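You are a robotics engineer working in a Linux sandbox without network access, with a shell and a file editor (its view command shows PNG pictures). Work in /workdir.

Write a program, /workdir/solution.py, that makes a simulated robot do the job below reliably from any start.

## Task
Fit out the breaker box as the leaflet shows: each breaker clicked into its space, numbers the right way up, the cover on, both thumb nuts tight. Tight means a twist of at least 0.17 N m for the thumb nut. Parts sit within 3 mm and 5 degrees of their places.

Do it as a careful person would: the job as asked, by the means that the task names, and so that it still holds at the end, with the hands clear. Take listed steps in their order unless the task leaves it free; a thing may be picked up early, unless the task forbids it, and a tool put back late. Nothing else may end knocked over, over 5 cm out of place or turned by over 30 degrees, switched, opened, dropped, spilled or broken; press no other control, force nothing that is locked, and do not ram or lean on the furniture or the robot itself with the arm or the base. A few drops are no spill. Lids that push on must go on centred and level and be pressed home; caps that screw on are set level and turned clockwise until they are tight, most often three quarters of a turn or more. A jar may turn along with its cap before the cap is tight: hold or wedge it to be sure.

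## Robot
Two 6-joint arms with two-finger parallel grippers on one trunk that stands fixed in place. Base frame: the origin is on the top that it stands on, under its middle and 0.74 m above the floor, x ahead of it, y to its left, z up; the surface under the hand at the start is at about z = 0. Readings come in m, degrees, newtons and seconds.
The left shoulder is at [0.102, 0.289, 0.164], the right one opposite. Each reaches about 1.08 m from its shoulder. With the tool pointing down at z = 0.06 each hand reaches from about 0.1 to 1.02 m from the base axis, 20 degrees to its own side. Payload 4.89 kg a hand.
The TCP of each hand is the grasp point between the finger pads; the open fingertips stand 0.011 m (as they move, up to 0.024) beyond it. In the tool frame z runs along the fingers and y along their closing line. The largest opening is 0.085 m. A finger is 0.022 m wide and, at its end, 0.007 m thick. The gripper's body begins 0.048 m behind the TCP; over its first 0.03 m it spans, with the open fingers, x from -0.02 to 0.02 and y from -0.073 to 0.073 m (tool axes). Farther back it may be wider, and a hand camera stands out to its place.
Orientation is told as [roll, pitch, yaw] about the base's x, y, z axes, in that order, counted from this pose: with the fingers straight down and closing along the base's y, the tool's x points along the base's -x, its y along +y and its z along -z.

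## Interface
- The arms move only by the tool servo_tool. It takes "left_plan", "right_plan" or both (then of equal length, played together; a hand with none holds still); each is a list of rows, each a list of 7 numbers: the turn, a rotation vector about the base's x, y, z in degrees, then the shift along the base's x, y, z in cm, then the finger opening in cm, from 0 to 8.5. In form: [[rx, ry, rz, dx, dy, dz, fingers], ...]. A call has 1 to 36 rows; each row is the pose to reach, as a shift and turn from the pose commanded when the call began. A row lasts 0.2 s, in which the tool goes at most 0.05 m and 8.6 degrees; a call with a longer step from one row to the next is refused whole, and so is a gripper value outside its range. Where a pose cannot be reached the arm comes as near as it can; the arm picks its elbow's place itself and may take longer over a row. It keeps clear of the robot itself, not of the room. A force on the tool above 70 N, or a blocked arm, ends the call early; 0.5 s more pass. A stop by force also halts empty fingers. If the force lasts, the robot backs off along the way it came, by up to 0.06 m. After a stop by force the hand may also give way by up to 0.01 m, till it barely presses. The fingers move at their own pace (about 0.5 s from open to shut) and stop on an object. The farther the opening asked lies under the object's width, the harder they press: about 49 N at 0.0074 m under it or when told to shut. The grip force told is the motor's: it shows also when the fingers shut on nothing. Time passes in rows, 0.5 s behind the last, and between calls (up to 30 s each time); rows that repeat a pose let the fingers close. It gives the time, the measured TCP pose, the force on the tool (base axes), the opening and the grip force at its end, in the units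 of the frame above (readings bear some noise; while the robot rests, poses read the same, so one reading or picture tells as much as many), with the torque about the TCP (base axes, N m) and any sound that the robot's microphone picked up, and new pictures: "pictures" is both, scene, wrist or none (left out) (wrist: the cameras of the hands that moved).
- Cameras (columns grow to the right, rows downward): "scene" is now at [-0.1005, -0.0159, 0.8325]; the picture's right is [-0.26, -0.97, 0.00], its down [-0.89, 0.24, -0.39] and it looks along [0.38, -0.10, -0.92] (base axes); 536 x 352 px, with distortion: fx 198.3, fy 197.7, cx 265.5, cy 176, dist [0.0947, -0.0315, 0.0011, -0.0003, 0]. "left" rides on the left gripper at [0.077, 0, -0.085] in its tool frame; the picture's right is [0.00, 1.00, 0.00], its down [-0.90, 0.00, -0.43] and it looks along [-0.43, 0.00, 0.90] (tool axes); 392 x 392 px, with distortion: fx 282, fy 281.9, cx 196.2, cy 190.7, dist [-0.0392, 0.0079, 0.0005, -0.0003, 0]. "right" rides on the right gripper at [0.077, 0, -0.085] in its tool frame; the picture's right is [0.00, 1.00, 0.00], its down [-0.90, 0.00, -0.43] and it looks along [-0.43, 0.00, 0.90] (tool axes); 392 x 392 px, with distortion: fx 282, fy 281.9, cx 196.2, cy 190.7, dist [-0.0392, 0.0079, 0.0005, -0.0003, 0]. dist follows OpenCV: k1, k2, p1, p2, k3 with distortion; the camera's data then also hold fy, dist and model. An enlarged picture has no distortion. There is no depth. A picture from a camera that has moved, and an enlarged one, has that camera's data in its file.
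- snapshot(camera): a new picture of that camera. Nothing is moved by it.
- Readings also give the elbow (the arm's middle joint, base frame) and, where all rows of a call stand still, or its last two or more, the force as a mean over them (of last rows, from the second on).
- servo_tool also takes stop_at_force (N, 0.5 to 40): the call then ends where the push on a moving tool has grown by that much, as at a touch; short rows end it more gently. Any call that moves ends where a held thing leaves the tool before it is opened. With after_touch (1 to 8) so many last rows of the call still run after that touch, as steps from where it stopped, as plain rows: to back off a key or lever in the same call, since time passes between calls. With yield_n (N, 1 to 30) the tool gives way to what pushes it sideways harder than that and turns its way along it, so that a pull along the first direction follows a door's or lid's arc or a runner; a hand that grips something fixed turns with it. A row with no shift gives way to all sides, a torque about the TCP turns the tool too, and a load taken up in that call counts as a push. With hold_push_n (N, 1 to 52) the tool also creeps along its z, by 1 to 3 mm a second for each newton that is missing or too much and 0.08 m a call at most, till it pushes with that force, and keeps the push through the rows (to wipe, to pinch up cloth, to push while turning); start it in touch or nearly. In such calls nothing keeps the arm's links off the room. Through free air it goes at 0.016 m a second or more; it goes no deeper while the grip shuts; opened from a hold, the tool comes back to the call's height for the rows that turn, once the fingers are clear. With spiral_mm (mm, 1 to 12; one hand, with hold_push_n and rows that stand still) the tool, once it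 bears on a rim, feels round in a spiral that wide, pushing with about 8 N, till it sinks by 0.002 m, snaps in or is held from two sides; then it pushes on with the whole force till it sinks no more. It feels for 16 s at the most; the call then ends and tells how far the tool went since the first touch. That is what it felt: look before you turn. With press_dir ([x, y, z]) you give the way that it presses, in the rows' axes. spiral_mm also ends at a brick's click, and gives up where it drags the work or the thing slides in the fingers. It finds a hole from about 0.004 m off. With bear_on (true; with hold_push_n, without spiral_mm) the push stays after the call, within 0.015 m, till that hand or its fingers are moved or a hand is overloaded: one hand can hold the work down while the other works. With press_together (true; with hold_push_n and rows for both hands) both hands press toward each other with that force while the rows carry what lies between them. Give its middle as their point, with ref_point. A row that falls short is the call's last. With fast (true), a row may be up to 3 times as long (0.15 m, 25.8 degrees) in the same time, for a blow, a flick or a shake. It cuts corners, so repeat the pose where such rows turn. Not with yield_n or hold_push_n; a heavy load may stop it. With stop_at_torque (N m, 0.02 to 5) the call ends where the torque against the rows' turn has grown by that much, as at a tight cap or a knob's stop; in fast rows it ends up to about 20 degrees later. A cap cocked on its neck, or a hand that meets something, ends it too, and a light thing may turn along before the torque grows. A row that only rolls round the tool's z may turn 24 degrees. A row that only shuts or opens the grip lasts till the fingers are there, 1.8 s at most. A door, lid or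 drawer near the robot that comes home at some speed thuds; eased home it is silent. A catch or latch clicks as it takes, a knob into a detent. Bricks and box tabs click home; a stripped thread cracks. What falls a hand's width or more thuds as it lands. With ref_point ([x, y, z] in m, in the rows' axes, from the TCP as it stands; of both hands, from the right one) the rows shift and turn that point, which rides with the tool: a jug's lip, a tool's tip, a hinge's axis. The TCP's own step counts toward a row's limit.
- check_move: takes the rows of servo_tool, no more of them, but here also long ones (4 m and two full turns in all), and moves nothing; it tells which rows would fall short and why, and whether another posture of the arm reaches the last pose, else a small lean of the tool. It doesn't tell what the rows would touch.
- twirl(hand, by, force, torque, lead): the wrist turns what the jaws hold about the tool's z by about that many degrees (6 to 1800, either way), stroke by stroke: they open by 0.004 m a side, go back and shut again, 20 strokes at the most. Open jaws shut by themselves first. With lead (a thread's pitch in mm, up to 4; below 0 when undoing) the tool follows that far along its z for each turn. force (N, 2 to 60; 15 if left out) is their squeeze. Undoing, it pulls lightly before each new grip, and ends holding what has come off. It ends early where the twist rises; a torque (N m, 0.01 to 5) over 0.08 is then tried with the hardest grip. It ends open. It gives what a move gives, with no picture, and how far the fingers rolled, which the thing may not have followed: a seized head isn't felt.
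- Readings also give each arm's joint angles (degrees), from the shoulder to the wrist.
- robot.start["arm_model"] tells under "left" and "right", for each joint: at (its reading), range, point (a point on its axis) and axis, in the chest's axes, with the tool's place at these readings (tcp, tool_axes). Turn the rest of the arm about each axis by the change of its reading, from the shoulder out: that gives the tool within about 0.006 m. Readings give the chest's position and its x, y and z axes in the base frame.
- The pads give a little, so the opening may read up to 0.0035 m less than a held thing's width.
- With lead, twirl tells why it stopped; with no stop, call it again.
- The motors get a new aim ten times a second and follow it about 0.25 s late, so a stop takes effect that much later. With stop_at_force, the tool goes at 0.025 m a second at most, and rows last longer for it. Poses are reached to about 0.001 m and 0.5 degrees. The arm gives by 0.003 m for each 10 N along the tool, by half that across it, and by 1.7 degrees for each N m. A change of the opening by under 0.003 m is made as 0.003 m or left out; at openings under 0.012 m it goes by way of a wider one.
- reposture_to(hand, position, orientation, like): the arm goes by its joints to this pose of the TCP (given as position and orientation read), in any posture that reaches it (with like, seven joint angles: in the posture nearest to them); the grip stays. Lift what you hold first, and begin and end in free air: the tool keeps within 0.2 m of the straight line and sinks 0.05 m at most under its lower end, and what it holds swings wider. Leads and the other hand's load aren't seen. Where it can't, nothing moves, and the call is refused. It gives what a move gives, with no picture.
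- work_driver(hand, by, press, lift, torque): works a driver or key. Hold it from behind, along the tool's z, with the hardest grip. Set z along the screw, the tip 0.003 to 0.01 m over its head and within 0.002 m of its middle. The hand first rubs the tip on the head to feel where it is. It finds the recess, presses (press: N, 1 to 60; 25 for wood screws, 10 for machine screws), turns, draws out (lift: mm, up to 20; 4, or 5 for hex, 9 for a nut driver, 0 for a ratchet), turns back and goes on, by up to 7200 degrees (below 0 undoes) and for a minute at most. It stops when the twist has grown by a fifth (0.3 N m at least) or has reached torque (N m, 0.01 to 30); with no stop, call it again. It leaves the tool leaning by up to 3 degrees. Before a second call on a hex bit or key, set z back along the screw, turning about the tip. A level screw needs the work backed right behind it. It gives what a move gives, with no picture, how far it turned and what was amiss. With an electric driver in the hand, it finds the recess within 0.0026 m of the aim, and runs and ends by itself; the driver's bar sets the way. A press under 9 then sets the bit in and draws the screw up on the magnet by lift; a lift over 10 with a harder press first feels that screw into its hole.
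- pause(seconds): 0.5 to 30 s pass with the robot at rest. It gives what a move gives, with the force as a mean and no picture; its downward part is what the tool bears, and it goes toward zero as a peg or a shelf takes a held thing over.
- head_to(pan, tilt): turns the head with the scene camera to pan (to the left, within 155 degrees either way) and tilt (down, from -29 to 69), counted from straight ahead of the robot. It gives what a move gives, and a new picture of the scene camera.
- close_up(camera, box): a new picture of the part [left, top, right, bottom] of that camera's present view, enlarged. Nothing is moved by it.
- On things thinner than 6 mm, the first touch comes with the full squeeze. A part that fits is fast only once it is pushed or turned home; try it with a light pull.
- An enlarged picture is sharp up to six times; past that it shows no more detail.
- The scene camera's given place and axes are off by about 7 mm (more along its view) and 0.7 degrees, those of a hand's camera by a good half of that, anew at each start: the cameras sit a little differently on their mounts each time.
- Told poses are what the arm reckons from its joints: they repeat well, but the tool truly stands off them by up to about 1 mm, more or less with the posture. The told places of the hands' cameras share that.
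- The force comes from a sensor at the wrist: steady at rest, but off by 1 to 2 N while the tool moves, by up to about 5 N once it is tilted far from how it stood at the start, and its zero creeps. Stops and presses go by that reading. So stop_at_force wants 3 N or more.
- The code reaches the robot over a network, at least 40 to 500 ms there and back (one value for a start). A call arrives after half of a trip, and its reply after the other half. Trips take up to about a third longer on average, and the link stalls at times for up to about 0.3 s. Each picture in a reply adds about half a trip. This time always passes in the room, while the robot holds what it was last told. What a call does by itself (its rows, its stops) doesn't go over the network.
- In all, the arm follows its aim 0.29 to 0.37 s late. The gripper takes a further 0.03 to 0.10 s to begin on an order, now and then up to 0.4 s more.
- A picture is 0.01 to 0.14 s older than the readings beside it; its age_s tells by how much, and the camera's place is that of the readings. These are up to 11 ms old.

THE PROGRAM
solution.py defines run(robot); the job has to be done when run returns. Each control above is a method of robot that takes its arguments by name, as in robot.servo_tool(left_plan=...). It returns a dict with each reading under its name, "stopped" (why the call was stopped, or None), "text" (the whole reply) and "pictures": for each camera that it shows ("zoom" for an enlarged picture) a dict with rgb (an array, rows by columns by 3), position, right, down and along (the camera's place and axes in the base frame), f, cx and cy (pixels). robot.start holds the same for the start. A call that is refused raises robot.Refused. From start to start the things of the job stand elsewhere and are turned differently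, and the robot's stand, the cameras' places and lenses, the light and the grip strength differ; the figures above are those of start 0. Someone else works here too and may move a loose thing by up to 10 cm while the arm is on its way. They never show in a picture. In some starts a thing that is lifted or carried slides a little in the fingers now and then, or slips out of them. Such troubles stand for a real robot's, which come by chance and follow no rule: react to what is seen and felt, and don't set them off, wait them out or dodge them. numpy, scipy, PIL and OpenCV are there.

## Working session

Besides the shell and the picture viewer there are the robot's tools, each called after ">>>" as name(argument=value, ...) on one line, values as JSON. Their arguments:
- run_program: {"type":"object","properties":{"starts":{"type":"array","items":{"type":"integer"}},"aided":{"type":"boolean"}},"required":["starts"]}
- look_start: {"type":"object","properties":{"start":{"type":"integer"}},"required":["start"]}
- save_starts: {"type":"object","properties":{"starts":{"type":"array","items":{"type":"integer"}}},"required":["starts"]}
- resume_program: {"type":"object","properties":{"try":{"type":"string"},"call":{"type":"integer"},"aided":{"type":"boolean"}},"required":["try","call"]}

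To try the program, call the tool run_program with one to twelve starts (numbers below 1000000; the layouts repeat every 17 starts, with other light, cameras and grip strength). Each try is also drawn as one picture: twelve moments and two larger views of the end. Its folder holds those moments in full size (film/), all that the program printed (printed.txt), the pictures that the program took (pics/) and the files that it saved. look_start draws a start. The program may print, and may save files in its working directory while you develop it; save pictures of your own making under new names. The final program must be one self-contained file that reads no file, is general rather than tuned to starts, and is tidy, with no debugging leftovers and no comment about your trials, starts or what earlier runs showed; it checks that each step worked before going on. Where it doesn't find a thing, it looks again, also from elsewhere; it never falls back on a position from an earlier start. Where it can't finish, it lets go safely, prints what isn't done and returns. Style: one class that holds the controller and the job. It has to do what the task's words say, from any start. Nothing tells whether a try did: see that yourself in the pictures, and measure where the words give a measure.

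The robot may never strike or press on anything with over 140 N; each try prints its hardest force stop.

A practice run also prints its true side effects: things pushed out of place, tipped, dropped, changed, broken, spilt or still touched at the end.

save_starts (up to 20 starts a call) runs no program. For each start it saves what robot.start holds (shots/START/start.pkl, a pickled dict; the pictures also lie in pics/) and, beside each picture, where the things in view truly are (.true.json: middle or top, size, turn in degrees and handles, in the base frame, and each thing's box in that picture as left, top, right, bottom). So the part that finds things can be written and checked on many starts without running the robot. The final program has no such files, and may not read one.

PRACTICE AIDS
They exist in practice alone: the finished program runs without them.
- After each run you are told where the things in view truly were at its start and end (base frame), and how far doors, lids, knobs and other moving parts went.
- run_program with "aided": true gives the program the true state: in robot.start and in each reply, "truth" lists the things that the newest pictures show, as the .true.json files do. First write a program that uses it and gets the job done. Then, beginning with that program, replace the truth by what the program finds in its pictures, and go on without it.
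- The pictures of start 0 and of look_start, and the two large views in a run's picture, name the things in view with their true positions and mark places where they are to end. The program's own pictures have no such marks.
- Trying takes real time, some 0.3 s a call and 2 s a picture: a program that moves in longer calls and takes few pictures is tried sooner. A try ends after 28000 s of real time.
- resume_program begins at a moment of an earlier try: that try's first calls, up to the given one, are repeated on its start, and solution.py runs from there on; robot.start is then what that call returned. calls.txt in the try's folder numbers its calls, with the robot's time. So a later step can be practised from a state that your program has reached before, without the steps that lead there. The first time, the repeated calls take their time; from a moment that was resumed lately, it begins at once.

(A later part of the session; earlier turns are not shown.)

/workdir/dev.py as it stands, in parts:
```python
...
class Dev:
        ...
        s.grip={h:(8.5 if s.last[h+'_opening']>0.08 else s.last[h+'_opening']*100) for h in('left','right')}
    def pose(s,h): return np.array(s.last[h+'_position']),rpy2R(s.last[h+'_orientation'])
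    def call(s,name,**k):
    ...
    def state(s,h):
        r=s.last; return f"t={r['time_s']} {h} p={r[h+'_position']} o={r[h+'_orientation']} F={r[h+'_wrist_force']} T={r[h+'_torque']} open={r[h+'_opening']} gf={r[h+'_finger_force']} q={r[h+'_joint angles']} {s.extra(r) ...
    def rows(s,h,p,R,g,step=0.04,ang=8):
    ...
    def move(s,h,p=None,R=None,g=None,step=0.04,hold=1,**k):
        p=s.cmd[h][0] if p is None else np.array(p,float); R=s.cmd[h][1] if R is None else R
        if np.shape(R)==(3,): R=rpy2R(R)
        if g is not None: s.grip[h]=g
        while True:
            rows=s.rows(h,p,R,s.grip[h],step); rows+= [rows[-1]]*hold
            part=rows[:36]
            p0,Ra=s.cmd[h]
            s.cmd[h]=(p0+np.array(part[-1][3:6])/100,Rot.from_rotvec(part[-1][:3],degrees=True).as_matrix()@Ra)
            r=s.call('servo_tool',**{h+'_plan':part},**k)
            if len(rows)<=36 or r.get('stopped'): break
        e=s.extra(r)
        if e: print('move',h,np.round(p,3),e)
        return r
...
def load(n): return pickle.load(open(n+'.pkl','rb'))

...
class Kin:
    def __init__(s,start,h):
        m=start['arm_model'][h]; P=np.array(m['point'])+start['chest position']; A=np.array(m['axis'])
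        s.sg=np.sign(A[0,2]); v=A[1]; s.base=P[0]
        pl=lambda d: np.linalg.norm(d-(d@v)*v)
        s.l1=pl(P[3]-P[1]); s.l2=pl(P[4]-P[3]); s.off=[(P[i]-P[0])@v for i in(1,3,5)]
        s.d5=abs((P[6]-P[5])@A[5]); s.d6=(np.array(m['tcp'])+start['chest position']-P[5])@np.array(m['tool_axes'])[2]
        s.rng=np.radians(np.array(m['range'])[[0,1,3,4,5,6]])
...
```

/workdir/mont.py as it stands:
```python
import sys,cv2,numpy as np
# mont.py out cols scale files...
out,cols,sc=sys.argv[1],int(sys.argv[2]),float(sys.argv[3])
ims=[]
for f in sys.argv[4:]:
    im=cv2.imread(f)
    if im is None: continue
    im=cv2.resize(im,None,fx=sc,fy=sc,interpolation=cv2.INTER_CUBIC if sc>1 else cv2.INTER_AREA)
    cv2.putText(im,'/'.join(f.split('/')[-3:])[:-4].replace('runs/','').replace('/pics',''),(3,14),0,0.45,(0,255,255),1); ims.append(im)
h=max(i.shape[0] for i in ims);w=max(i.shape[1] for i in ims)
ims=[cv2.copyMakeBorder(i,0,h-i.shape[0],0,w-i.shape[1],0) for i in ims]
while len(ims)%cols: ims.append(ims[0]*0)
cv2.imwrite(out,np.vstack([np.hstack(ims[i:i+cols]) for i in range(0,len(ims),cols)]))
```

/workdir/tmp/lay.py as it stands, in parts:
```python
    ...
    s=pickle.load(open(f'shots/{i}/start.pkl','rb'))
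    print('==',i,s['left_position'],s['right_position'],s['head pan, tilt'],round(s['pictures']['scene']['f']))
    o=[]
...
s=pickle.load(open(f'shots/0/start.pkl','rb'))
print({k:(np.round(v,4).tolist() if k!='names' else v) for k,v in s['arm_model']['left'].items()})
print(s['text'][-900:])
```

```bash
mkdir -p /workdir/src && cd /workdir && cat > src/10_core.py <<'E'
"""Fits out a breaker box: seven breakers, the cover and two thumb nuts.

Lengths are in metres unless a name or comment says mm; poses are 4 x 4 matrices in the base frame.
A solid is a rounded cuboid, kept as one row: centre (3), axes (9), half sizes (3), radius (1).
"""
import itertools
from types import SimpleNamespace as Record

import cv2
import numpy as np
from scipy.spatial.transform import Rotation


class BreakerBoxJob:
    """The controller of the two arms, their cameras' geometry, and the job itself."""

    TOOL_DOWN = np.diag([-1.0, 1.0, -1.0, 1.0])
    CAMERA_MOUNT = np.array([[0, -0.90273, -0.43021, 0.077], [1, 0, 0, 0],
                             [0, -0.43021, 0.90273, -0.085], [0, 0, 0, 1]])
    WIDE = 0.085
    ROW_STEP, ROW_TURN, ROWS_PER_CALL = 0.047, 8.2, 34
    TRAVEL_GAP, SELF_GAP = 0.018, 0.012

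    def __init__(self, robot):
        self.robot = robot
        self.state = robot.start
        self.random = np.random.default_rng(0)
        self.arms = [self.make_arm(name) for name in ("left", "right")]
        self.things = []
        self.table = self.blocks([(-2000, 2000, -2000, 2000, -100, 0)])
        self.furniture = self.blocks([(500, 900, -700, -150, 400, 520), (455, 900, -1000, -560, 0, 1200),
                                      (-600, 900, -1400, -1020, 0, 1200)])
        self.mast = np.array([self.capsule((0, 0, 0), (0, 0, 0.16), 0.05),
                              self.capsule((-0.01, 0, 0.16), (-0.14, 0, 0.8), 0.04),
                              self.capsule((-0.14, 0, 0.85), (-0.1, 0, 0.85), 0.08)])
        self.setup()

    # ------------------------------------------------------------------ geometry

    @staticmethod
    def frame(shift=(0, 0, 0), turn=(0, 0, 0)):
        """A pose from a shift and a rotation vector in degrees."""
        pose = np.eye(4)
        pose[:3, :3] = cv2.Rodrigues(np.radians(np.array(turn, float)))[0]
        pose[:3, 3] = shift
        return pose

    @staticmethod
    def carry(pose, points):
        return points @ pose[:3, :3].T + pose[:3, 3]

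    @staticmethod
    def shifted(pose, shift):
        moved = pose.copy()
        moved[:3, 3] += shift
        return moved

    @staticmethod
    def difference(first, second):
        """The shift and the turn (a rotation vector in degrees) that lead from one pose to another."""
        turn = Rotation.from_matrix(second[:3, :3] @ first[:3, :3].T).as_rotvec(degrees=True)
        return second[:3, 3] - first[:3, 3], turn

    @staticmethod
    def apart(first, second):
        """The distance and the angle in degrees between two poses."""
        cosine = (np.sum(first[:3, :3] * second[:3, :3]) - 1) / 2
        return np.linalg.norm(first[:3, 3] - second[:3, 3]), np.degrees(np.arccos(min(1.0, max(-1.0, cosine))))

    @staticmethod
    def cross(a, b):
        return a[..., [1, 2, 0]] * b[..., [2, 0, 1]] - a[..., [2, 0, 1]] * b[..., [1, 2, 0]]

    @staticmethod
    def unit(vectors):
        return vectors / (np.linalg.norm(vectors, axis=-1, keepdims=True) + 1e-12)

    @staticmethod
    def blocks(extents):
        """Solids from (x0, x1, y0, y1, z0, z1) in mm."""
        ends = np.array(extents, float).reshape(-1, 3, 2) / 1000
        axes = np.tile(np.eye(3).ravel(), (len(ends), 1))
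        return np.column_stack([ends.mean(2), axes, abs(ends[:, :, 1] - ends[:, :, 0]) / 2, np.zeros(len(ends))])

    @staticmethod
    def capsule(start, end, radius):
        half = (np.array(end, float) - start) / 2
        length = np.sqrt(half @ half)
        x, y, z = half / length
        flat = np.hypot(x, y)
        c, s = (x / flat, y / flat) if flat > 1e-6 else (1.0, 0.0)
        return np.array([*(start + half), -s, -z * c, x, c, -z * s, y, 0, flat, z, 0, 0, length, radius])

    def placed(self, pose, solids):
        axes = (pose[:3, :3] @ solids[:, 3:12].reshape(-1, 3, 3)).reshape(-1, 9)
        return np.column_stack([self.carry(pose, solids[:, :3]), axes, solids[:, 12:]])

    def gap(self, first, second, enough=0.04):
        """The least distance between two sets of solids, told up to `enough`; below zero they overlap."""
        turns = second[:, 3:12].reshape(-1, 3, 3)
        local = (first[None, :, :3] - second[:, None, :3]) @ turns
        coarse = np.linalg.norm(np.maximum(abs(local) - second[:, None, 12:15], 0), axis=2)
        j, i = np.nonzero(coarse - second[:, 15:] - np.linalg.norm(first[:, 12:15], axis=1) - first[:, 15] < enough)
        if not len(i):
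            return enough
        axes = np.swapaxes(first[i, 3:12].reshape(-1, 3, 3), 1, 2) @ turns[j]
        centre, own, other = local[j, i][:, None], first[i, None, 12:15], second[j, None, 12:15]
        back = np.swapaxes(axes, 1, 2)
        point = centre
        for _ in range(4):
            point = centre + np.clip((np.clip(point, -other, other) - centre) @ back, -own, own) @ axes
        crossed = self.cross(axes[:, :, None], np.eye(3)).reshape(-1, 9, 3)
        ways = self.unit(np.concatenate([np.broadcast_to(np.eye(3), axes.shape), axes, crossed,
                                         point - np.clip(point, -other, other)], axis=1))
        spread = (abs(ways @ back) * own).sum(2) + (abs(ways) * other).sum(2)
        spans = np.where(spread > 0, abs((ways * centre).sum(2)) - spread, -1.0)
        return min(enough, (spans.max(1) - first[i, 15] - second[j, 15]).min())

    # ------------------------------------------------------------------ the arms

    def make_arm(self, name):
        model = self.state["arm_model"][name]
        chest = np.array(self.state["chest position"])
        points, axes = np.array(model["point"]) + chest, np.array(model["axis"])
        arm = Record(name=name, base=points[0], side=np.sign(axes[0, 2]), grip=self.WIDE, load=None,
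                     mount=self.CAMERA_MOUNT.copy(), calibrated=False)
        arm.upper = np.linalg.norm(np.cross(points[3] - points[1], axes[1]))
        arm.fore = np.linalg.norm(np.cross(points[4] - points[3], axes[1]))
        arm.offsets = [(points[i] - points[0]) @ axes[1] for i in (1, 3, 5)]
        arm.wrist = abs((points[6] - points[5]) @ axes[5])
        arm.hand = (np.array(model["tcp"]) + chest - points[5]) @ np.array(model["tool_axes"])[2]
        arm.limits = np.radians(np.array(model["range"])[[0, 1, 3, 4, 5, 6]] + [3, -3])
        arm.limits[2, 0], arm.limits[4] = np.radians(20), np.radians([22, 158])
        arm.aim = self.tool(arm)
        return arm

    def reading(self, arm, name):
        return np.array(self.state[f"{arm.name}_{name}"])

    def tool(self, arm):
        pose = self.frame(self.reading(arm, "position"))
        pose[:3, :3] = Rotation.from_euler("xyz", self.reading(arm, "orientation"), degrees=True).as_matrix()
        return pose @ self.TOOL_DOWN

    def angles(self, arm):
        return np.radians(self.reading(arm, "joint angles")[[0, 1, 3, 4, 5, 6]])

    def other(self, arm):
        return self.arms[arm is self.arms[0]]

    def forward(self, arm, angles):
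        """The tool's pose, and the arm's skeleton: its sideways axis, the elbow and the two wrist points."""
        heading = arm.side * angles[0]
        out = np.array([np.cos(heading), np.sin(heading), 0])
        across, up = np.array([-out[1], out[0], 0]), np.array([0, 0, 1.0])
        leans = (angles[1], angles[1] + angles[2], angles[1] + angles[2] - angles[3] + np.pi / 2)
        upper, fore, wrist = (np.cos(lean) * up + np.sin(lean) * out for lean in leans)
        elbow = arm.base + arm.upper * upper
        knuckle = elbow + arm.fore * fore
        centre = knuckle + arm.offsets[2] * across + arm.wrist * wrist
        z = np.sin(angles[4]) * self.cross(across, wrist) + arm.side * np.cos(angles[4]) * across
        x = -np.cos(angles[5]) * wrist - np.sin(arm.side * angles[5]) * self.cross(z, wrist)
        pose = np.eye(4)
        pose[:3] = np.column_stack([x, self.cross(z, x), z, centre + arm.hand * z])
        return pose, (across, elbow, knuckle, centre)

    def inverse(self, arm, pose):
        """The joint angles for a tool pose, elbow up and clear of limits and singular postures, or None."""
        z = pose[:3, 2]
        centre = pose[:3, 3] - arm.hand * z - arm.base
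        radius = np.hypot(centre[0], centre[1])
        if radius < np.hypot(arm.offsets[2], 0.09):
            return None
        heading = np.arctan2(centre[1], centre[0]) - np.arcsin(arm.offsets[2] / radius)
        out = np.array([np.cos(heading), np.sin(heading), 0])
        across = np.array([-out[1], out[0], 0])
        wrist = self.unit(self.cross(z, across))
        knuckle = centre - arm.wrist * wrist
        reach, height = knuckle @ out, knuckle[2]
        cosine = (reach ** 2 + height ** 2 - arm.upper ** 2 - arm.fore ** 2) / (2 * arm.upper * arm.fore)
        if abs(cosine) > 1:
            return None
        elbow = np.arccos(cosine)
        shoulder = np.arctan2(reach, height) - np.arctan2(arm.fore * np.sin(elbow), arm.upper + arm.fore * cosine)
        lean = np.arctan2(-wrist[2], wrist @ out) + np.pi / 2
        angles = np.array([arm.side * ((heading + np.pi) % (2 * np.pi) - np.pi), shoulder, elbow,
                           shoulder + elbow + np.pi / 2 - lean,
                           np.arctan2(z @ self.cross(across, wrist), arm.side * z @ across),
                           arm.side * np.arctan2(-pose[:3, 0] @ self.cross(z, wrist), -pose[:3, 0] @ wrist)])
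        return angles if ((angles > arm.limits[:, 0]) & (angles < arm.limits[:, 1])).all() else None

    def links(self, arm, angles):
        """The tool's pose and the arm's solids: column, shoulder, upper arm, elbow, forearm and four at the wrist."""
        pose, (across, elbow, knuckle, centre) = self.forward(arm, angles)
        inward, z = across * arm.side, pose[:3, 2]
        upper, middle, outer = (offset * across for offset in arm.offsets)
        return pose, np.array([
            self.capsule(arm.base * [1, 1, 0], arm.base + [0, 0, 0.02], 0.065),
            self.capsule(arm.base + 0.04 * inward, arm.base + 0.16 * inward, 0.06),
            self.capsule(arm.base + upper, elbow + upper, 0.052),
            self.capsule(elbow + 0.03 * inward, elbow + 0.15 * inward, 0.06),
            self.capsule(elbow + middle, knuckle + middle, 0.04),
            self.capsule(knuckle - 0.015 * inward, knuckle + outer, 0.042),
            self.capsule(knuckle + outer, centre, 0.042),
            self.capsule(centre - 0.02 * z, centre + 0.1 * z, 0.042),
            self.capsule(centre + 0.1 * z, centre + 0.14 * z, 0.043)])

    @staticmethod
    def fingertip(opening):
        """How far the fingertips stand beyond the TCP at this opening."""
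        return 0.011 + np.sqrt(0.05715 ** 2 - (opening / 2 - 0.005) ** 2) - 0.04313

    def gripper(self, opening):
        """The fingers, their linkage and the camera as solids in the tool's frame."""
        half, tip = opening * 500, self.fingertip(opening) * 1000
        finger = [(-11, 11, half, half + 7.5, tip - 38, tip), (-11, 11, half, half + 14, tip - 40, tip - 20),
                  (-19, 19, half, half + 22, tip - 55, tip - 37), (-14, 14, half, half + 31, tip - 62, tip - 44),
                  (-19, 19, 0, max(half + 31, 52), -70, -46)]
        mirrored = [(a, b, -c, -d, e, f) for a, b, c, d, e, f in finger]
        return self.blocks(finger + mirrored + [(-20, 20, -73, 73, -100, -60), (30, 105, -25, 25, -125, -70)])

    def obstacles(self, *without):
        """The solids of the table, the furniture and all known things but those named or held."""
        left_out = [*without, *(arm.load.thing for arm in self.arms if arm.load)]
        return np.vstack([self.table, self.furniture] + [
            self.placed(thing.pose, thing.model.solids) for thing in self.things
            if not any(thing is other for other in left_out)])

    def body(self, arm):
        pose, links = self.links(arm, self.angles(arm))
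        return np.vstack([links, self.placed(pose, self.gripper(self.WIDE))])

    def room(self, arm, angles, opening, obstacles, held=None, neighbour=None):
        """The gaps of a posture: of hand and load from the obstacles, and of the arm from them and from the robot."""
        pose, links = self.links(arm, angles)
        hand = self.placed(pose, self.gripper(opening))
        if held is not None:
            hand = np.vstack([hand, self.placed(pose, held)])
        neighbour = self.body(self.other(arm)) if neighbour is None else neighbour
        own = min(self.gap(links[1:], obstacles),
                  self.gap(np.vstack([links[1:], hand]), np.vstack([self.mast, neighbour])),
                  self.gap(np.vstack([links[5:], hand]), links[:3]), self.gap(np.vstack([links[8:], hand]), links[3:5]))
        return self.gap(hand, obstacles), own

    def parking(self, arm):
        """The posture in which an arm waits behind the work, out of the other's way."""
        return np.radians([-135, -22, 125, 103, 90, 0])

    # ------------------------------------------------------------------ moving

    def call(self, name, **arguments):
        reply = getattr(self.robot, name)(**arguments)
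        if "left_position" in reply:
            self.state = reply
        return reply

    def play(self, arm, poses, **options):
        """Sends tool poses as rows. Tells why the arm ended early, or None if it came through."""
        while poses:
            rows = []
            for pose in poses[:self.ROWS_PER_CALL]:
                shift, turn = self.difference(arm.aim, pose)
                if np.linalg.norm(turn) > 168:
                    break
                rows.append([float(value) for value in (*turn, *(shift * 100), arm.grip * 100)])
            reply = self.call("servo_tool", **{f"{arm.name}_plan": rows}, **options)
            arm.aim, poses = poses[len(rows) - 1], poses[len(rows):]
            if reply["stopped"] or "out of reach" in reply["text"]:
                arm.aim = self.tool(arm)
                return reply["stopped"] or "out of reach"
        return None

    def line(self, start, goal, step):
        shift, turn = self.difference(start, goal)
        count = int(max(np.linalg.norm(shift) / step, np.linalg.norm(turn) / self.ROW_TURN)) + 1
        rotation = self.shifted(start, -start[:3, 3])
        return [self.frame(start[:3, 3] + shift * part, turn * part) @ rotation
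                for part in np.arange(1, count + 1) / count]

    def slide(self, arm, goal, step=0.03, **options):
        """Moves the tool along a straight line."""
        return self.play(arm, self.line(arm.aim, goal, step) + [goal], **options)

    def set_grip(self, arm, opening):
        arm.grip = min(self.WIDE, max(0.0, opening))
        self.play(arm, [arm.aim] * 2)

    def sweep(self, arm, start, goal):
        """Postures along a straight joint move, each no more than a row from the one before."""
        count = int(np.degrees(abs(goal - start).max()) / self.ROW_TURN) + 1
        while True:
            postures = np.linspace(start, goal, count + 1)
            poses = [self.forward(arm, angles)[0] for angles in postures]
            excess = (np.array([self.apart(*pair) for pair in zip(poses, poses[1:])])
                      / (self.ROW_STEP, self.ROW_TURN)).max()
            if excess <= 1:
                return list(zip(postures[1:], poses[1:]))
            count = int(count * excess) + 1

    def route(self, arm, goal):
        """Postures to pass on a free way to the goal posture, or None."""
        obstacles, neighbour = self.obstacles(), self.body(self.other(arm))
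        held = self.placed(arm.load.pose, arm.load.thing.model.solids) if arm.load else None
        opening = float(self.reading(arm, "opening")) if arm.load else arm.grip
        start = self.angles(arm)

        def gaps(angles):
            return np.array(self.room(arm, angles, opening, obstacles, held, neighbour))

        def free(first, second):
            needed = np.minimum((self.TRAVEL_GAP, self.SELF_GAP), np.minimum(gaps(first), gaps(second)) - 0.002)
            postures = np.linspace(first, second, int(np.degrees(abs(second - first).max()) / 3) + 3)[1:-1]
            return all((gaps(angles) >= needed).all() for angles in self.random.permutation(postures))

        def raised(angles, height):
            return self.inverse(arm, self.shifted(self.forward(arm, angles)[0], (0, 0, height)))

        def stray(angles):
            guess = raised(angles + self.random.normal(0, (0.3, 0.1, 0.1, 0.2, 0.2, 0.5)), self.random.uniform(0, 0.2))
            return guess if guess is not None and gaps(guess).min() > self.TRAVEL_GAP else angles

        lifts = [(0, 0), (0.05, 0), (0, 0.05), (0.05, 0.05), (0.1, 0.1), (0.16, 0.16)]
        simple = ([raised(start, up) if up else start, raised(goal, down) if down else goal] for up, down in lifts)
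        strays = ([stray(start), stray(goal)] for _ in range(150))
        for stops in itertools.chain(simple, strays):
            if any(angles is None for angles in stops):
                continue
            way = [start] + [angles for angles in stops if angles is not start and angles is not goal] + [goal]
            if all(gaps(angles).min() > 0 for angles in way[1:-1]) and all(map(free, way, way[1:])):
                return way
        return None

    def travel(self, arm, goal):
        """Takes the arm through free air to a posture; the other arm is parked first."""
        other = self.other(arm)
        if goal is not None and not self.parked(other) and not np.allclose(goal, self.parking(arm)):
            self.park(other)
        way = None if goal is None else self.route(arm, goal)
        if way is None:
            raise RuntimeError(f"the {arm.name} arm has no free way")
        poses = []
        for first, second in zip(way, way[1:]):
            poses += [pose for _, pose in self.sweep(arm, first, second)]
            poses.append(poses[-1])
        arm.aim = self.tool(arm) if self.apart(arm.aim, self.tool(arm))[0] > 0.003 else arm.aim
        stop = self.play(arm, self.line(arm.aim, poses[0], self.ROW_STEP) + poses[1:])
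        if stop:
            raise RuntimeError(f"the {arm.name} arm stopped on its way: {stop}")

    def parked(self, arm):
        return abs(self.angles(arm) - self.parking(arm)).max() < 0.1

    def park(self, arm):
        if not self.parked(arm):
            self.travel(arm, self.parking(arm))

    def draw_in(self, arm):
        """Pulls a hand straight back toward its own base, over things that have not been seen yet."""
        out = (arm.aim[:3, 3] - arm.base) * [1, 1, 0]
        back = self.unit(out) * max(0.0, np.linalg.norm(out) - 0.33)
        self.slide(arm, self.shifted(arm.aim, -back + [0, 0, max(0.0, 0.29 - arm.aim[2, 3])]), step=0.04)
E
cat > build.py <<'E'
# build.py [dev file]: concatenates src parts into solution.py (dev build appends hooks)
import sys,glob
src=''.join(open(f).read() for f in sorted(glob.glob('/workdir/src/[0-9]*.py')))
open('/workdir/job.py','w').write(src)
if len(sys.argv)>1:
    src+='\n\n'+open('/workdir/hooks.py').read()+'\n\n'+open(sys.argv[1]).read()
open('/workdir/solution.py','w').write(src)
print(len(src.split('\n')),'lines')
E
cat > src/19_tmp.py <<'E'

    def setup(self):
        pass
E
cat > hooks.py <<'E'
import pickle, time
np.set_printoptions(precision=4, suppress=True, linewidth=200)
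E
cat > tmp/t_park.py <<'E'
class T(BreakerBoxJob):
    def call(self,name,**k):
        r=super().call(name,**k)
        e=[l for l in r['text'].split('\n') if not l.startswith(("left_","right_","chest","head","time_s","truth")) and "joints allow" not in l and l.strip()]
        if r.get('stopped') or (e and name=='servo_tool'): print(name,r.get('stopped'),e)
        return r
def run(robot):
    j=T(robot); t=time.time()
    for a in j.arms: j.draw_in(a)
    for a in j.arms: j.park(a); print(a.name,j.reading(a,'position'),np.degrees(j.angles(a)),j.state['time_s'],time.time()-t)
    r=j.call('head_to',pan=0,tilt=66); P=[r['pictures']['scene']]; tr=r['truth']
    p=P[0]
    def proj(X):
        d=np.array(X)-p['position']; return np.array([p['cx']+p['f']*(d@p['right'])/(d@p['along']),p['cy']+p['f']*(d@p['down'])/(d@p['along'])])
    for (x0,x1,y0,y1) in [(0.0,0.62,-0.35,0.3),(0.05,0.55,0.0,0.58),(-0.06,0.5,-0.62,-0.05)]:
        uv=np.array([proj((x,y,0)) for x in (x0,x1) for y in (y0,y1)])
        P.append(j.call('close_up',camera='scene',box=[int(v) for v in (*uv.min(0),*uv.max(0))])['pictures']['zoom'])
    print(time.time()-t)
    pickle.dump((P,tr),open('scene.pkl','wb'))
E
python build.py tmp/t_park.py; python - <<'E'
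import pickle,numpy as np,time
from job import *
class R: start=pickle.load(open('shots/0/start.pkl','rb'))
j=BreakerBoxJob(R)
for a in j.arms:
    q=j.angles(a); T=j.forward(a,q)[0]; print(j.apart(T,j.tool(a)),np.degrees(j.inverse(a,T)-q).round(2), j.forward(a,j.parking(a))[0].round(3))
    ob=j.obstacles(); t=time.time()
    for i in range(100): r=j.room(a,q,0.085,ob)
    print(r,(time.time()-t)/100, j.room(a,j.parking(a),0.085,ob))
E
```

```text
390 lines
(np.float64(0.0004706551969981121), np.float64(0.0)) [-0.  0. -0. -0.  0. -0.] [[ 0.707 -0.707  0.    -0.073]
 [-0.707 -0.707  0.     0.743]
 [-0.    -0.    -1.     0.228]
 [ 0.     0.     0.     1.   ]]
(0.04, 0.04) 0.0011039018630981446 (0.04, 0.04)
(np.float64(0.0004100321945873613), np.float64(0.0)) [ 0.  0. -0. -0.  0.  0.] [[ 0.707  0.707  0.    -0.073]
 [ 0.707 -0.707 -0.    -0.743]
 [-0.     0.    -1.     0.228]
 [ 0.     0.     0.     1.   ]]
(np.float64(0.013111011034256326), np.float64(0.026132006428987872)) 0.0015274214744567872 (0.04, 0.04)
```

```bash
cd /workdir; sed -i 's/\[-135, -22, 125, 103, 90, 0\]/[-135, -27, 122, 95, 90, 0]/' src/10_core.py; python build.py tmp/t_park.py
```

```text
390 lines
```

>>> run_program(starts=[0,1,2,3,4,5,6,7,8], aided=true)

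```text
start 0: the program ran to its end; ended at 14 s after 8 calls; force stops 0; side effects: none; picture: runs/008_start0/film.png
truly, at the start (base frame, m): breaker box middle [0.256, -0.09, 0.034], turned -87.0 degrees; slotted steel cover middle [0.298, -0.455, 0.036], turned -95.0 degrees; ground-fault breaker middle [0.156, 0.144, 0.044], turned -93.0 degrees; single breaker middle [0.343, 0.349, 0.017], turned 55.0 degrees; double breaker middle [0.156, 0.287, 0.034], turned 166.0 degrees; ground-fault breaker middle [0.285, 0.269, 0.021], turned 39.0 degrees; single breaker middle [0.341, 0.132, 0.018], turned -3.0 degrees; single breaker middle [0.132, 0.212, 0.021], turned 140.0 degrees; ground-fault breaker middle [0.269, 0.189, 0.044], turned -93.0 degrees; thumb nut middle [0.122, -0.283, 0.008], turned 161.0 degrees; leaflet middle [0.51, -0.1, 0.133], turned -90.0 degrees
truly, at the end (base frame, m): breaker box middle [0.256, -0.09, 0.034], turned -87.0 degrees; slotted steel cover middle [0.298, -0.455, 0.036], turned -95.0 degrees; ground-fault breaker middle [0.156, 0.144, 0.044], turned -93.0 degrees; single breaker middle [0.343, 0.349, 0.017], turned 55.0 degrees; double breaker middle [0.156, 0.287, 0.034], turned 166.0 degrees; ground-fault breaker middle [0.285, 0.269, 0.021], turned 39.0 degrees; single breaker middle [0.341, 0.132, 0.018], turned -3.0 degrees; single breaker middle [0.132, 0.212, 0.021], turned 140.0 degrees; ground-fault breaker middle [0.269, 0.189, 0.044], turned -93.0 degrees; thumb nut middle [0.122, -0.283, 0.008], turned 161.0 degrees; thumb nut middle [0.013, -0.298, 0.008], turned 171.0 degrees
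left [-0.0565  0.725   0.2668] [-135.2  -27.1  122.1   95.1   89.9   -0.3] 8.2 17.56630277633667
right [-0.0557 -0.7246  0.2669] [-135.2  -27.   121.9   94.8   89.8   -0.1] 12.9 28.20750331878662
33.8157742023468

start 1: the program ran to its end; ended at 15 s after 8 calls; force stops 0; side effects: none; picture: runs/008_start1/film.png
truly, at the start (base frame, m): breaker box middle [0.262, -0.005, 0.034], turned 38.0 degrees; slotted steel cover middle [0.334, -0.343, 0.036], turned -85.0 degrees; ground-fault breaker middle [0.199, 0.206, 0.021], turned -108.0 degrees; ground-fault breaker middle [0.366, 0.389, 0.021], turned 84.0 degrees; single breaker middle [0.34, 0.224, 0.044], turned -90.0 degrees; single breaker middle [0.207, 0.291, 0.021], turned 120.0 degrees; ground-fault breaker middle [0.427, 0.296, 0.017], turned 0.0 degrees; thumb nut middle [0.022, -0.204, 0.008], turned 52.0 degrees; thumb nut middle [0.2, -0.424, 0.017], turned 146.0 degrees; leaflet middle [0.56, 0.0, 0.133], turned -90.0 degrees; breaker board middle [0.285, 0.31, 0.005], turned -90.0 degrees
truly, at the end (base frame, m): breaker box middle [0.262, -0.005, 0.034], turned 38.0 degrees; slotted steel cover middle [0.334, -0.343, 0.036], turned -85.0 degrees; ground-fault breaker middle [0.199, 0.206, 0.021], turned -108.0 degrees; single breaker middle [0.309, 0.437, 0.018], turned 95.0 degrees; double breaker middle [0.223, 0.441, 0.026], turned 90.0 degrees; ground-fault breaker middle [0.366, 0.389, 0.021], turned 84.0 degrees; single breaker middle [0.34, 0.224, 0.044], turned -90.0 degrees; single breaker middle [0.207, 0.291, 0.021], turned 120.0 degrees; ground-fault breaker middle [0.427, 0.296, 0.017], turned 0.0 degrees; thumb nut middle [0.022, -0.204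, 0.008], turned 52.0 degrees; thumb nut middle [0.2, -0.424, 0.017], turned 146.0 degrees
left [-0.0559  0.7254  0.2664] [-135.   -26.7  121.8   94.7   90.     0. ] 8.2 21.14132308959961
right [-0.0559 -0.7252  0.2657] [-135.2  -27.1  122.1   95.1   89.8   -0.4] 13.2 33.51878333091736
39.866459608078

start 2: the program ran to its end; ended at 16 s after 8 calls; force stops 0; side effects: none; picture: runs/008_start2/film.png
truly, at the start (base frame, m): breaker box middle [0.278, -0.056, 0.034], turned -153.0 degrees; slotted steel cover middle [0.342, -0.345, 0.036], turned -92.0 degrees; ground-fault breaker middle [0.23, 0.18, 0.044], turned -90.0 degrees; single breaker middle [0.413, 0.404, 0.012], turned -73.0 degrees; double breaker middle [0.255, 0.348, 0.034], turned 90.0 degrees; ground-fault breaker middle [0.362, 0.281, 0.021], turned -72.0 degrees; single breaker middle [0.316, 0.138, 0.019], turned -90.0 degrees; single breaker middle [0.24, 0.255, 0.021], turned 106.0 degrees; ground-fault breaker middle [0.34, 0.231, 0.044], turned -90.0 degrees; thumb nut middle [0.15, -0.249, 0.008], turned 6.0 degrees; thumb nut middle [0.198, -0.41, 0.017], turned 160.0 degrees; leaflet middle [0.546, 0.0, 0.133], turned -90.0 degrees; breaker board middle [0.285, 0.26, 0.005], turned -90.0 degrees; cover board middle [0.312, -0.344, 0.012], turned -92.0 degrees; work light cord middle [0.819, -0.436, 0.052]
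truly, at the end (base frame, m): breaker box middle [0.278, -0.056, 0.034], turned -153.0 degrees; slotted steel cover middle [0.342, -0.345, 0.036], turned -92.0 degrees; ground-fault breaker middle [0.23, 0.18, 0.044], turned -90.0 degrees; single breaker middle [0.413, 0.404, 0.012], turned -73.0 degrees; double breaker middle [0.255, 0.348, 0.034], turned 90.0 degrees; ground-fault breaker middle [0.362, 0.281, 0.021], turned -72.0 degrees; single breaker middle [0.316, 0.138, 0.019], turned -90.0 degrees; single breaker middle [0.24, 0.255, 0.021], turned 106.0 degrees; ground-fault breaker middle [0.34, 0.231, 0.044], turned -90.0 degrees; thumb nut middle [0.15, -0.249, 0.008], turned 6.0 degrees; thumb nut middle [0.198, -0.41, 0.017], turned 160.0 degrees
left [-0.056   0.7254  0.2667] [-135.2  -27.1  122.    95.    89.8   -0.1] 8.4 17.451102018356323
right [-0.0561 -0.7247  0.2659] [-135.3  -27.1  122.1   94.9   89.8   -0.3] 13.1 29.346490383148193
38.79356002807617

start 3: the program ran to its end; ended at 13 s after 8 calls; force stops 0; side effects: none; picture: runs/008_start3/film.png
truly, at the start (base frame, m): breaker box middle [0.264, -0.023, 0.034], turned 144.0 degrees; slotted steel cover middle [0.331, -0.344, 0.036], turned -101.0 degrees; ground-fault breaker middle [0.24, 0.171, 0.044], turned -84.0 degrees; single breaker middle [0.331, 0.348, 0.044], turned -84.0 degrees; ground-fault breaker middle [0.337, 0.291, 0.044], turned -84.0 degrees; single breaker middle [0.384, 0.172, 0.021], turned -74.0 degrees; single breaker middle [0.233, 0.232, 0.044], turned -84.0 degrees; ground-fault breaker middle [0.344, 0.234, 0.044], turned -84.0 degrees; thumb nut middle [0.211, -0.225, 0.017], turned 149.0 degrees; thumb nut middle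 [0.199, -0.342, 0.017], turned -32.0 degrees; leaflet middle [0.56, -0.05, 0.133], turned -90.0 degrees; cover board middle [0.302, -0.338, 0.012], turned -101.0 degrees; breaker board middle [0.286, 0.257, 0.005], turned -84.0 degrees; work light cord middle [0.819, -0.436, 0.052]
truly, at the end (base frame, m): breaker box middle [0.264, -0.023, 0.034], turned 144.0 degrees; slotted steel cover middle [0.331, -0.344, 0.036], turned -101.0 degrees; ground-fault breaker middle [0.24, 0.171, 0.044], turned -84.0 degrees; single breaker middle [0.331, 0.348, 0.044], turned -84.0 degrees; double breaker middle [0.14, 0.298, 0.029], turned -174.0 degrees; ground-fault breaker middle [0.337, 0.291, 0.044], turned -84.0 degrees; single breaker middle [0.384, 0.172, 0.021], turned -74.0 degrees; single breaker middle [0.233, 0.232, 0.044], turned -84.0 degrees; ground-fault breaker middle [0.344, 0.234, 0.044], turned -84.0 degrees; thumb nut middle [0.211, -0.225, 0.017], turned 149.0 degrees; thumb nut middle [0.199, -0.342, 0.017], turned -32.0 degrees
left [-0.0556  0.725   0.2665] [-135.   -27.3  122.2   95.2   90.     0. ] 7.3 15.983580827713013
right [-0.0559 -0.7248  0.2664] [-134.9  -26.9  121.9   94.8   90.2    0. ] 11.6 27.052266597747803
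34.906665325164795

start 4: the program ran to its end; ended at 18 s after 8 calls; force stops 0; side effects: none; picture: runs/008_start4/film.png
truly, at the start (base frame, m): breaker box middle [0.294, -0.018, 0.034], turned -17.0 degrees; slotted steel cover middle [0.35, -0.355, 0.036], turned -94.0 degrees; ground-fault breaker middle [0.262, 0.184, 0.021], turned 44.0 degrees; single breaker middle [0.426, 0.385, 0.016], turned 35.0 degrees; double breaker middle [0.223, 0.352, 0.034], turned 101.0 degrees; ground-fault breaker middle [0.412, 0.291, 0.018], turned 0.0 degrees; single breaker middle [0.34, 0.174, 0.044], turned -90.0 degrees; single breaker middle [0.23, 0.242, 0.044], turned -90.0 degrees; ground-fault breaker middle [0.417, 0.214, 0.018], turned 0.0 degrees; thumb nut middle [0.153, -0.281, 0.008], turned 57.0 degrees; thumb nut middle [0.197, -0.304, 0.011], turned 21.0 degrees; leaflet middle [0.56, -0.05, 0.133], turned -90.0 degrees
truly, at the end (base frame, m): breaker box middle [0.294, -0.018, 0.034], turned -17.0 degrees; slotted steel cover middle [0.35, -0.355, 0.036], turned -94.0 degrees; ground-fault breaker middle [0.262, 0.184, 0.021], turned 44.0 degrees; single breaker middle [0.426, 0.385, 0.016], turned 35.0 degrees; double breaker middle [0.223, 0.352, 0.034], turned 101.0 degrees; ground-fault breaker middle [0.412, 0.291, 0.018], turned 0.0 degrees; single breaker middle [0.34, 0.174, 0.044], turned -90.0 degrees; single breaker middle [0.23, 0.242, 0.044], turned -90.0 degrees; ground-fault breaker middle [0.417, 0.214, 0.018], turned 0.0 degrees; thumb nut middle [0.153, -0.281, 0.008], turned 57.0 degrees; thumb nut middle [0.197, -0.304, 0.011], turned 21.0 degrees
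left [-0.0558  0.7248  0.2667] [-135.1  -27.   121.9   94.8   90.    -0.1] 9.4 19.230473518371582
right [-0.0558 -0.725   0.2658] [-135.1  -27.   122.1   95.    90.     0. ] 14.3 31.99908471107483
44.98017692565918

start 5: the program ran to its end; ended at 18 s after 8 calls; force stops 0; side effects: none; picture: runs/008_start5/film.png
truly, at the start (base frame, m): breaker box middle [0.306, -0.058, 0.034], turned -122.0 degrees; slotted steel cover middle [0.335, -0.382, 0.036], turned -80.0 degrees; ground-fault breaker middle [0.219, 0.157, 0.021], turned -96.0 degrees; single breaker middle [0.342, 0.373, 0.018], turned 84.0 degrees; ground-fault breaker middle [0.331, 0.277, 0.044], turned -96.0 degrees; single breaker middle [0.343, 0.149, 0.021], turned -110.0 degrees; single breaker middle [0.216, 0.243, 0.044], turned -96.0 degrees; ground-fault breaker middle [0.324, 0.22, 0.044], turned -96.0 degrees; thumb nut middle [0.197, -0.31, 0.017], turned -129.0 degrees; thumb nut middle [0.09, -0.221, 0.008], turned -146.0 degrees; leaflet middle [0.56, -0.05, 0.133], turned -90.0 degrees; breaker board middle [0.273, 0.255, 0.005], turned -96.0 degrees
truly, at the end (base frame, m): breaker box middle [0.306, -0.058, 0.034], turned -122.0 degrees; slotted steel cover middle [0.335, -0.382, 0.036], turned -80.0 degrees; ground-fault breaker middle [0.219, 0.157, 0.021], turned -96.0 degrees; single breaker middle [0.342, 0.373, 0.018], turned 84.0 degrees; double breaker middle [0.184, 0.348, 0.034], turned 157.0 degrees; ground-fault breaker middle [0.331, 0.277, 0.044], turned -96.0 degrees; single breaker middle [0.343, 0.149, 0.021], turned -110.0 degrees; single breaker middle [0.216, 0.243, 0.044], turned -96.0 degrees; ground-fault breaker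 middle [0.324, 0.22, 0.044], turned -96.0 degrees; thumb nut middle [0.197, -0.31, 0.017], turned -129.0 degrees; thumb nut middle [0.09, -0.221, 0.008], turned -146.0 degrees
left [-0.0555  0.7252  0.2665] [-135.   -27.   122.    94.9   89.9    0.2] 9.1 22.3197181224823
right [-0.0554 -0.7252  0.2663] [-135.2  -27.1  122.1   94.9   89.7   -0.4] 14.1 33.01753544807434
44.95657706260681

start 6: the program ran to its end; ended at 18 s after 8 calls; force stops 0; side effects: none; picture: runs/008_start6/film.png
truly, at the start (base frame, m): breaker box middle [0.287, -0.083, 0.034], turned -9.0 degrees; slotted steel cover middle [0.332, -0.356, 0.036], turned -87.0 degrees; ground-fault breaker middle [0.249, 0.133, 0.017], turned -90.0 degrees; single breaker middle [0.347, 0.394, 0.017], turned 90.0 degrees; double breaker middle [0.205, 0.339, 0.034], turned 134.0 degrees; ground-fault breaker middle [0.426, 0.31, 0.012], turned -39.0 degrees; single breaker middle [0.423, 0.17, 0.013], turned -1.0 degrees; single breaker middle [0.202, 0.256, 0.021], turned -180.0 degrees; ground-fault breaker middle [0.374, 0.219, 0.021], turned 90.0 degrees; thumb nut middle [0.106, -0.271, 0.008], turned 89.0 degrees; leaflet middle [0.56, -0.05, 0.133], turned -90.0 degrees; breaker board middle [0.285, 0.26, 0.005], turned -90.0 degrees
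truly, at the end (base frame, m): breaker box middle [0.287, -0.083, 0.034], turned -9.0 degrees; slotted steel cover middle [0.332, -0.356, 0.036], turned -87.0 degrees; ground-fault breaker middle [0.249, 0.133, 0.017], turned -90.0 degrees; single breaker middle [0.347, 0.394, 0.017], turned 90.0 degrees; double breaker middle [0.205, 0.339, 0.034], turned 134.0 degrees; ground-fault breaker middle [0.426, 0.31, 0.012], turned -39.0 degrees; single breaker middle [0.423, 0.17, 0.013], turned -1.0 degrees; single breaker middle [0.202, 0.256, 0.021], turned -180.0 degrees; ground-fault breaker middle [0.374, 0.219, 0.021], turned 90.0 degrees; thumb nut middle [0.042, -0.299, 0.008], turned 34.0 degrees; thumb nut middle [0.106, -0.271, 0.008], turned 89.0 degrees
left [-0.0555  0.7253  0.2659] [-135.   -27.1  122.2   95.3   90.     0.1] 9.5 23.724361419677734
right [-0.0559 -0.725   0.2666] [-135.1  -26.9  121.8   94.7   90.    -0.2] 14.4 34.461264848709106
44.27031850814819

start 7: the program ran to its end; ended at 16 s after 8 calls; force stops 0; side effects: none; picture: runs/008_start7/film.png
truly, at the start (base frame, m): breaker box middle [0.266, -0.07, 0.034], turned 31.0 degrees; slotted steel cover middle [0.348, -0.375, 0.036], turned -90.0 degrees; ground-fault breaker middle [0.244, 0.146, 0.018], turned -92.0 degrees; single breaker middle [0.354, 0.375, 0.021], turned 84.0 degrees; ground-fault breaker middle [0.329, 0.303, 0.044], turned -88.0 degrees; single breaker middle [0.351, 0.174, 0.021], turned -44.0 degrees; single breaker middle [0.224, 0.264, 0.021], turned -2.0 degrees; ground-fault breaker middle [0.332, 0.245, 0.044], turned -88.0 degrees; thumb nut middle [0.159, -0.256, 0.008], turned -131.0 degrees; thumb nut middle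 [0.097, -0.281, 0.008], turned 133.0 degrees; leaflet middle [0.551, 0.014, 0.133], turned -90.0 degrees
truly, at the end (base frame, m): breaker box middle [0.266, -0.07, 0.034], turned 31.0 degrees; slotted steel cover middle [0.348, -0.375, 0.036], turned -90.0 degrees; ground-fault breaker middle [0.244, 0.146, 0.018], turned -92.0 degrees; single breaker middle [0.354, 0.375, 0.021], turned 84.0 degrees; double breaker middle [0.201, 0.407, 0.03], turned 92.0 degrees; ground-fault breaker middle [0.329, 0.303, 0.044], turned -88.0 degrees; single breaker middle [0.351, 0.174, 0.021], turned -44.0 degrees; single breaker middle [0.224, 0.264, 0.021], turned -2.0 degrees; ground-fault breaker middle [0.332, 0.245, 0.044], turned -88.0 degrees; thumb nut middle [0.159, -0.256, 0.008], turned -131.0 degrees; thumb nut middle [0.097, -0.281, 0.008], turned 133.0 degrees
left [-0.0563  0.7249  0.2665] [-135.2  -27.   122.    95.    89.9   -0.3] 8.7 18.839032888412476
right [-0.0559 -0.725   0.2663] [-135.2  -27.2  122.2   95.1   89.8   -0.2] 13.5 32.38191080093384
41.35859823226929

start 8: the program ran to its end; ended at 15 s after 8 calls; force stops 0; side effects: none; picture: runs/008_start8/film.png
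truly, at the start (base frame, m): breaker box middle [0.248, -0.122, 0.034], turned 113.0 degrees; slotted steel cover middle [0.285, -0.431, 0.036], turned -101.0 degrees; ground-fault breaker middle [0.154, 0.107, 0.044], turned -92.0 degrees; single breaker middle [0.229, 0.305, 0.019], turned 88.0 degrees; ground-fault breaker middle [0.268, 0.211, 0.044], turned -92.0 degrees; single breaker middle [0.329, 0.088, 0.019], turned -2.0 degrees; single breaker middle [0.156, 0.169, 0.044], turned -92.0 degrees; ground-fault breaker middle [0.259, 0.14, 0.021], turned -174.0 degrees; thumb nut middle [0.09, -0.306, 0.008], turned 116.0 degrees; cover board middle [0.256, -0.425, 0.012], turned -101.0 degrees; leaflet middle [0.51, -0.1, 0.133], turned -90.0 degrees; work light cord middle [0.769, -0.486, 0.052]
truly, at the end (base frame, m): breaker box middle [0.248, -0.122, 0.034], turned 113.0 degrees; slotted steel cover middle [0.285, -0.431, 0.036], turned -101.0 degrees; ground-fault breaker middle [0.154, 0.107, 0.044], turned -92.0 degrees; single breaker middle [0.229, 0.305, 0.019], turned 88.0 degrees; double breaker middle [0.104, 0.294, 0.033], turned 178.0 degrees; ground-fault breaker middle [0.268, 0.211, 0.044], turned -92.0 degrees; single breaker middle [0.329, 0.088, 0.019], turned -2.0 degrees; single breaker middle [0.156, 0.169, 0.044], turned -92.0 degrees; ground-fault breaker middle [0.259, 0.14, 0.021], turned -174.0 degrees; thumb nut middle [0.09, -0.306, 0.008], turned 116.0 degrees; thumb nut middle [0.176, -0.356, 0.017], turned -17.0 degrees
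left [-0.0557  0.7247  0.2662] [-135.2  -27.1  122.1   95.    89.9   -0.1] 8.4 19.409703731536865
right [-0.0554 -0.7247  0.2661] [-135.   -27.1  122.1   95.    90.1    0.1] 12.8 28.69731569290161
36.140939474105835
```

```bash
cd /workdir; ls runs
```

```text
002_start1
003_start0
004_start0
005_start0
006_start0
007_start0
008_start0
008_start1
008_start2
008_start3
008_start4
008_start5
008_start6
008_start7
008_start8
```

```bash
cd /workdir; ls runs/008_start0/pics; python mont.py tmp/m.png 4 1.0 $(for i in 0 1 4 8; do ls runs/008_start$i/pics/00[5-9]*.png; done)
```

```text
000_left.json
000_left.png
000_right.json
000_right.png
000_scene.json
000_scene.png
006_scene.json
006_scene.png
007_zoom.json
007_zoom.png
008_zoom.json
008_zoom.png
009_zoom.json
009_zoom.png
```

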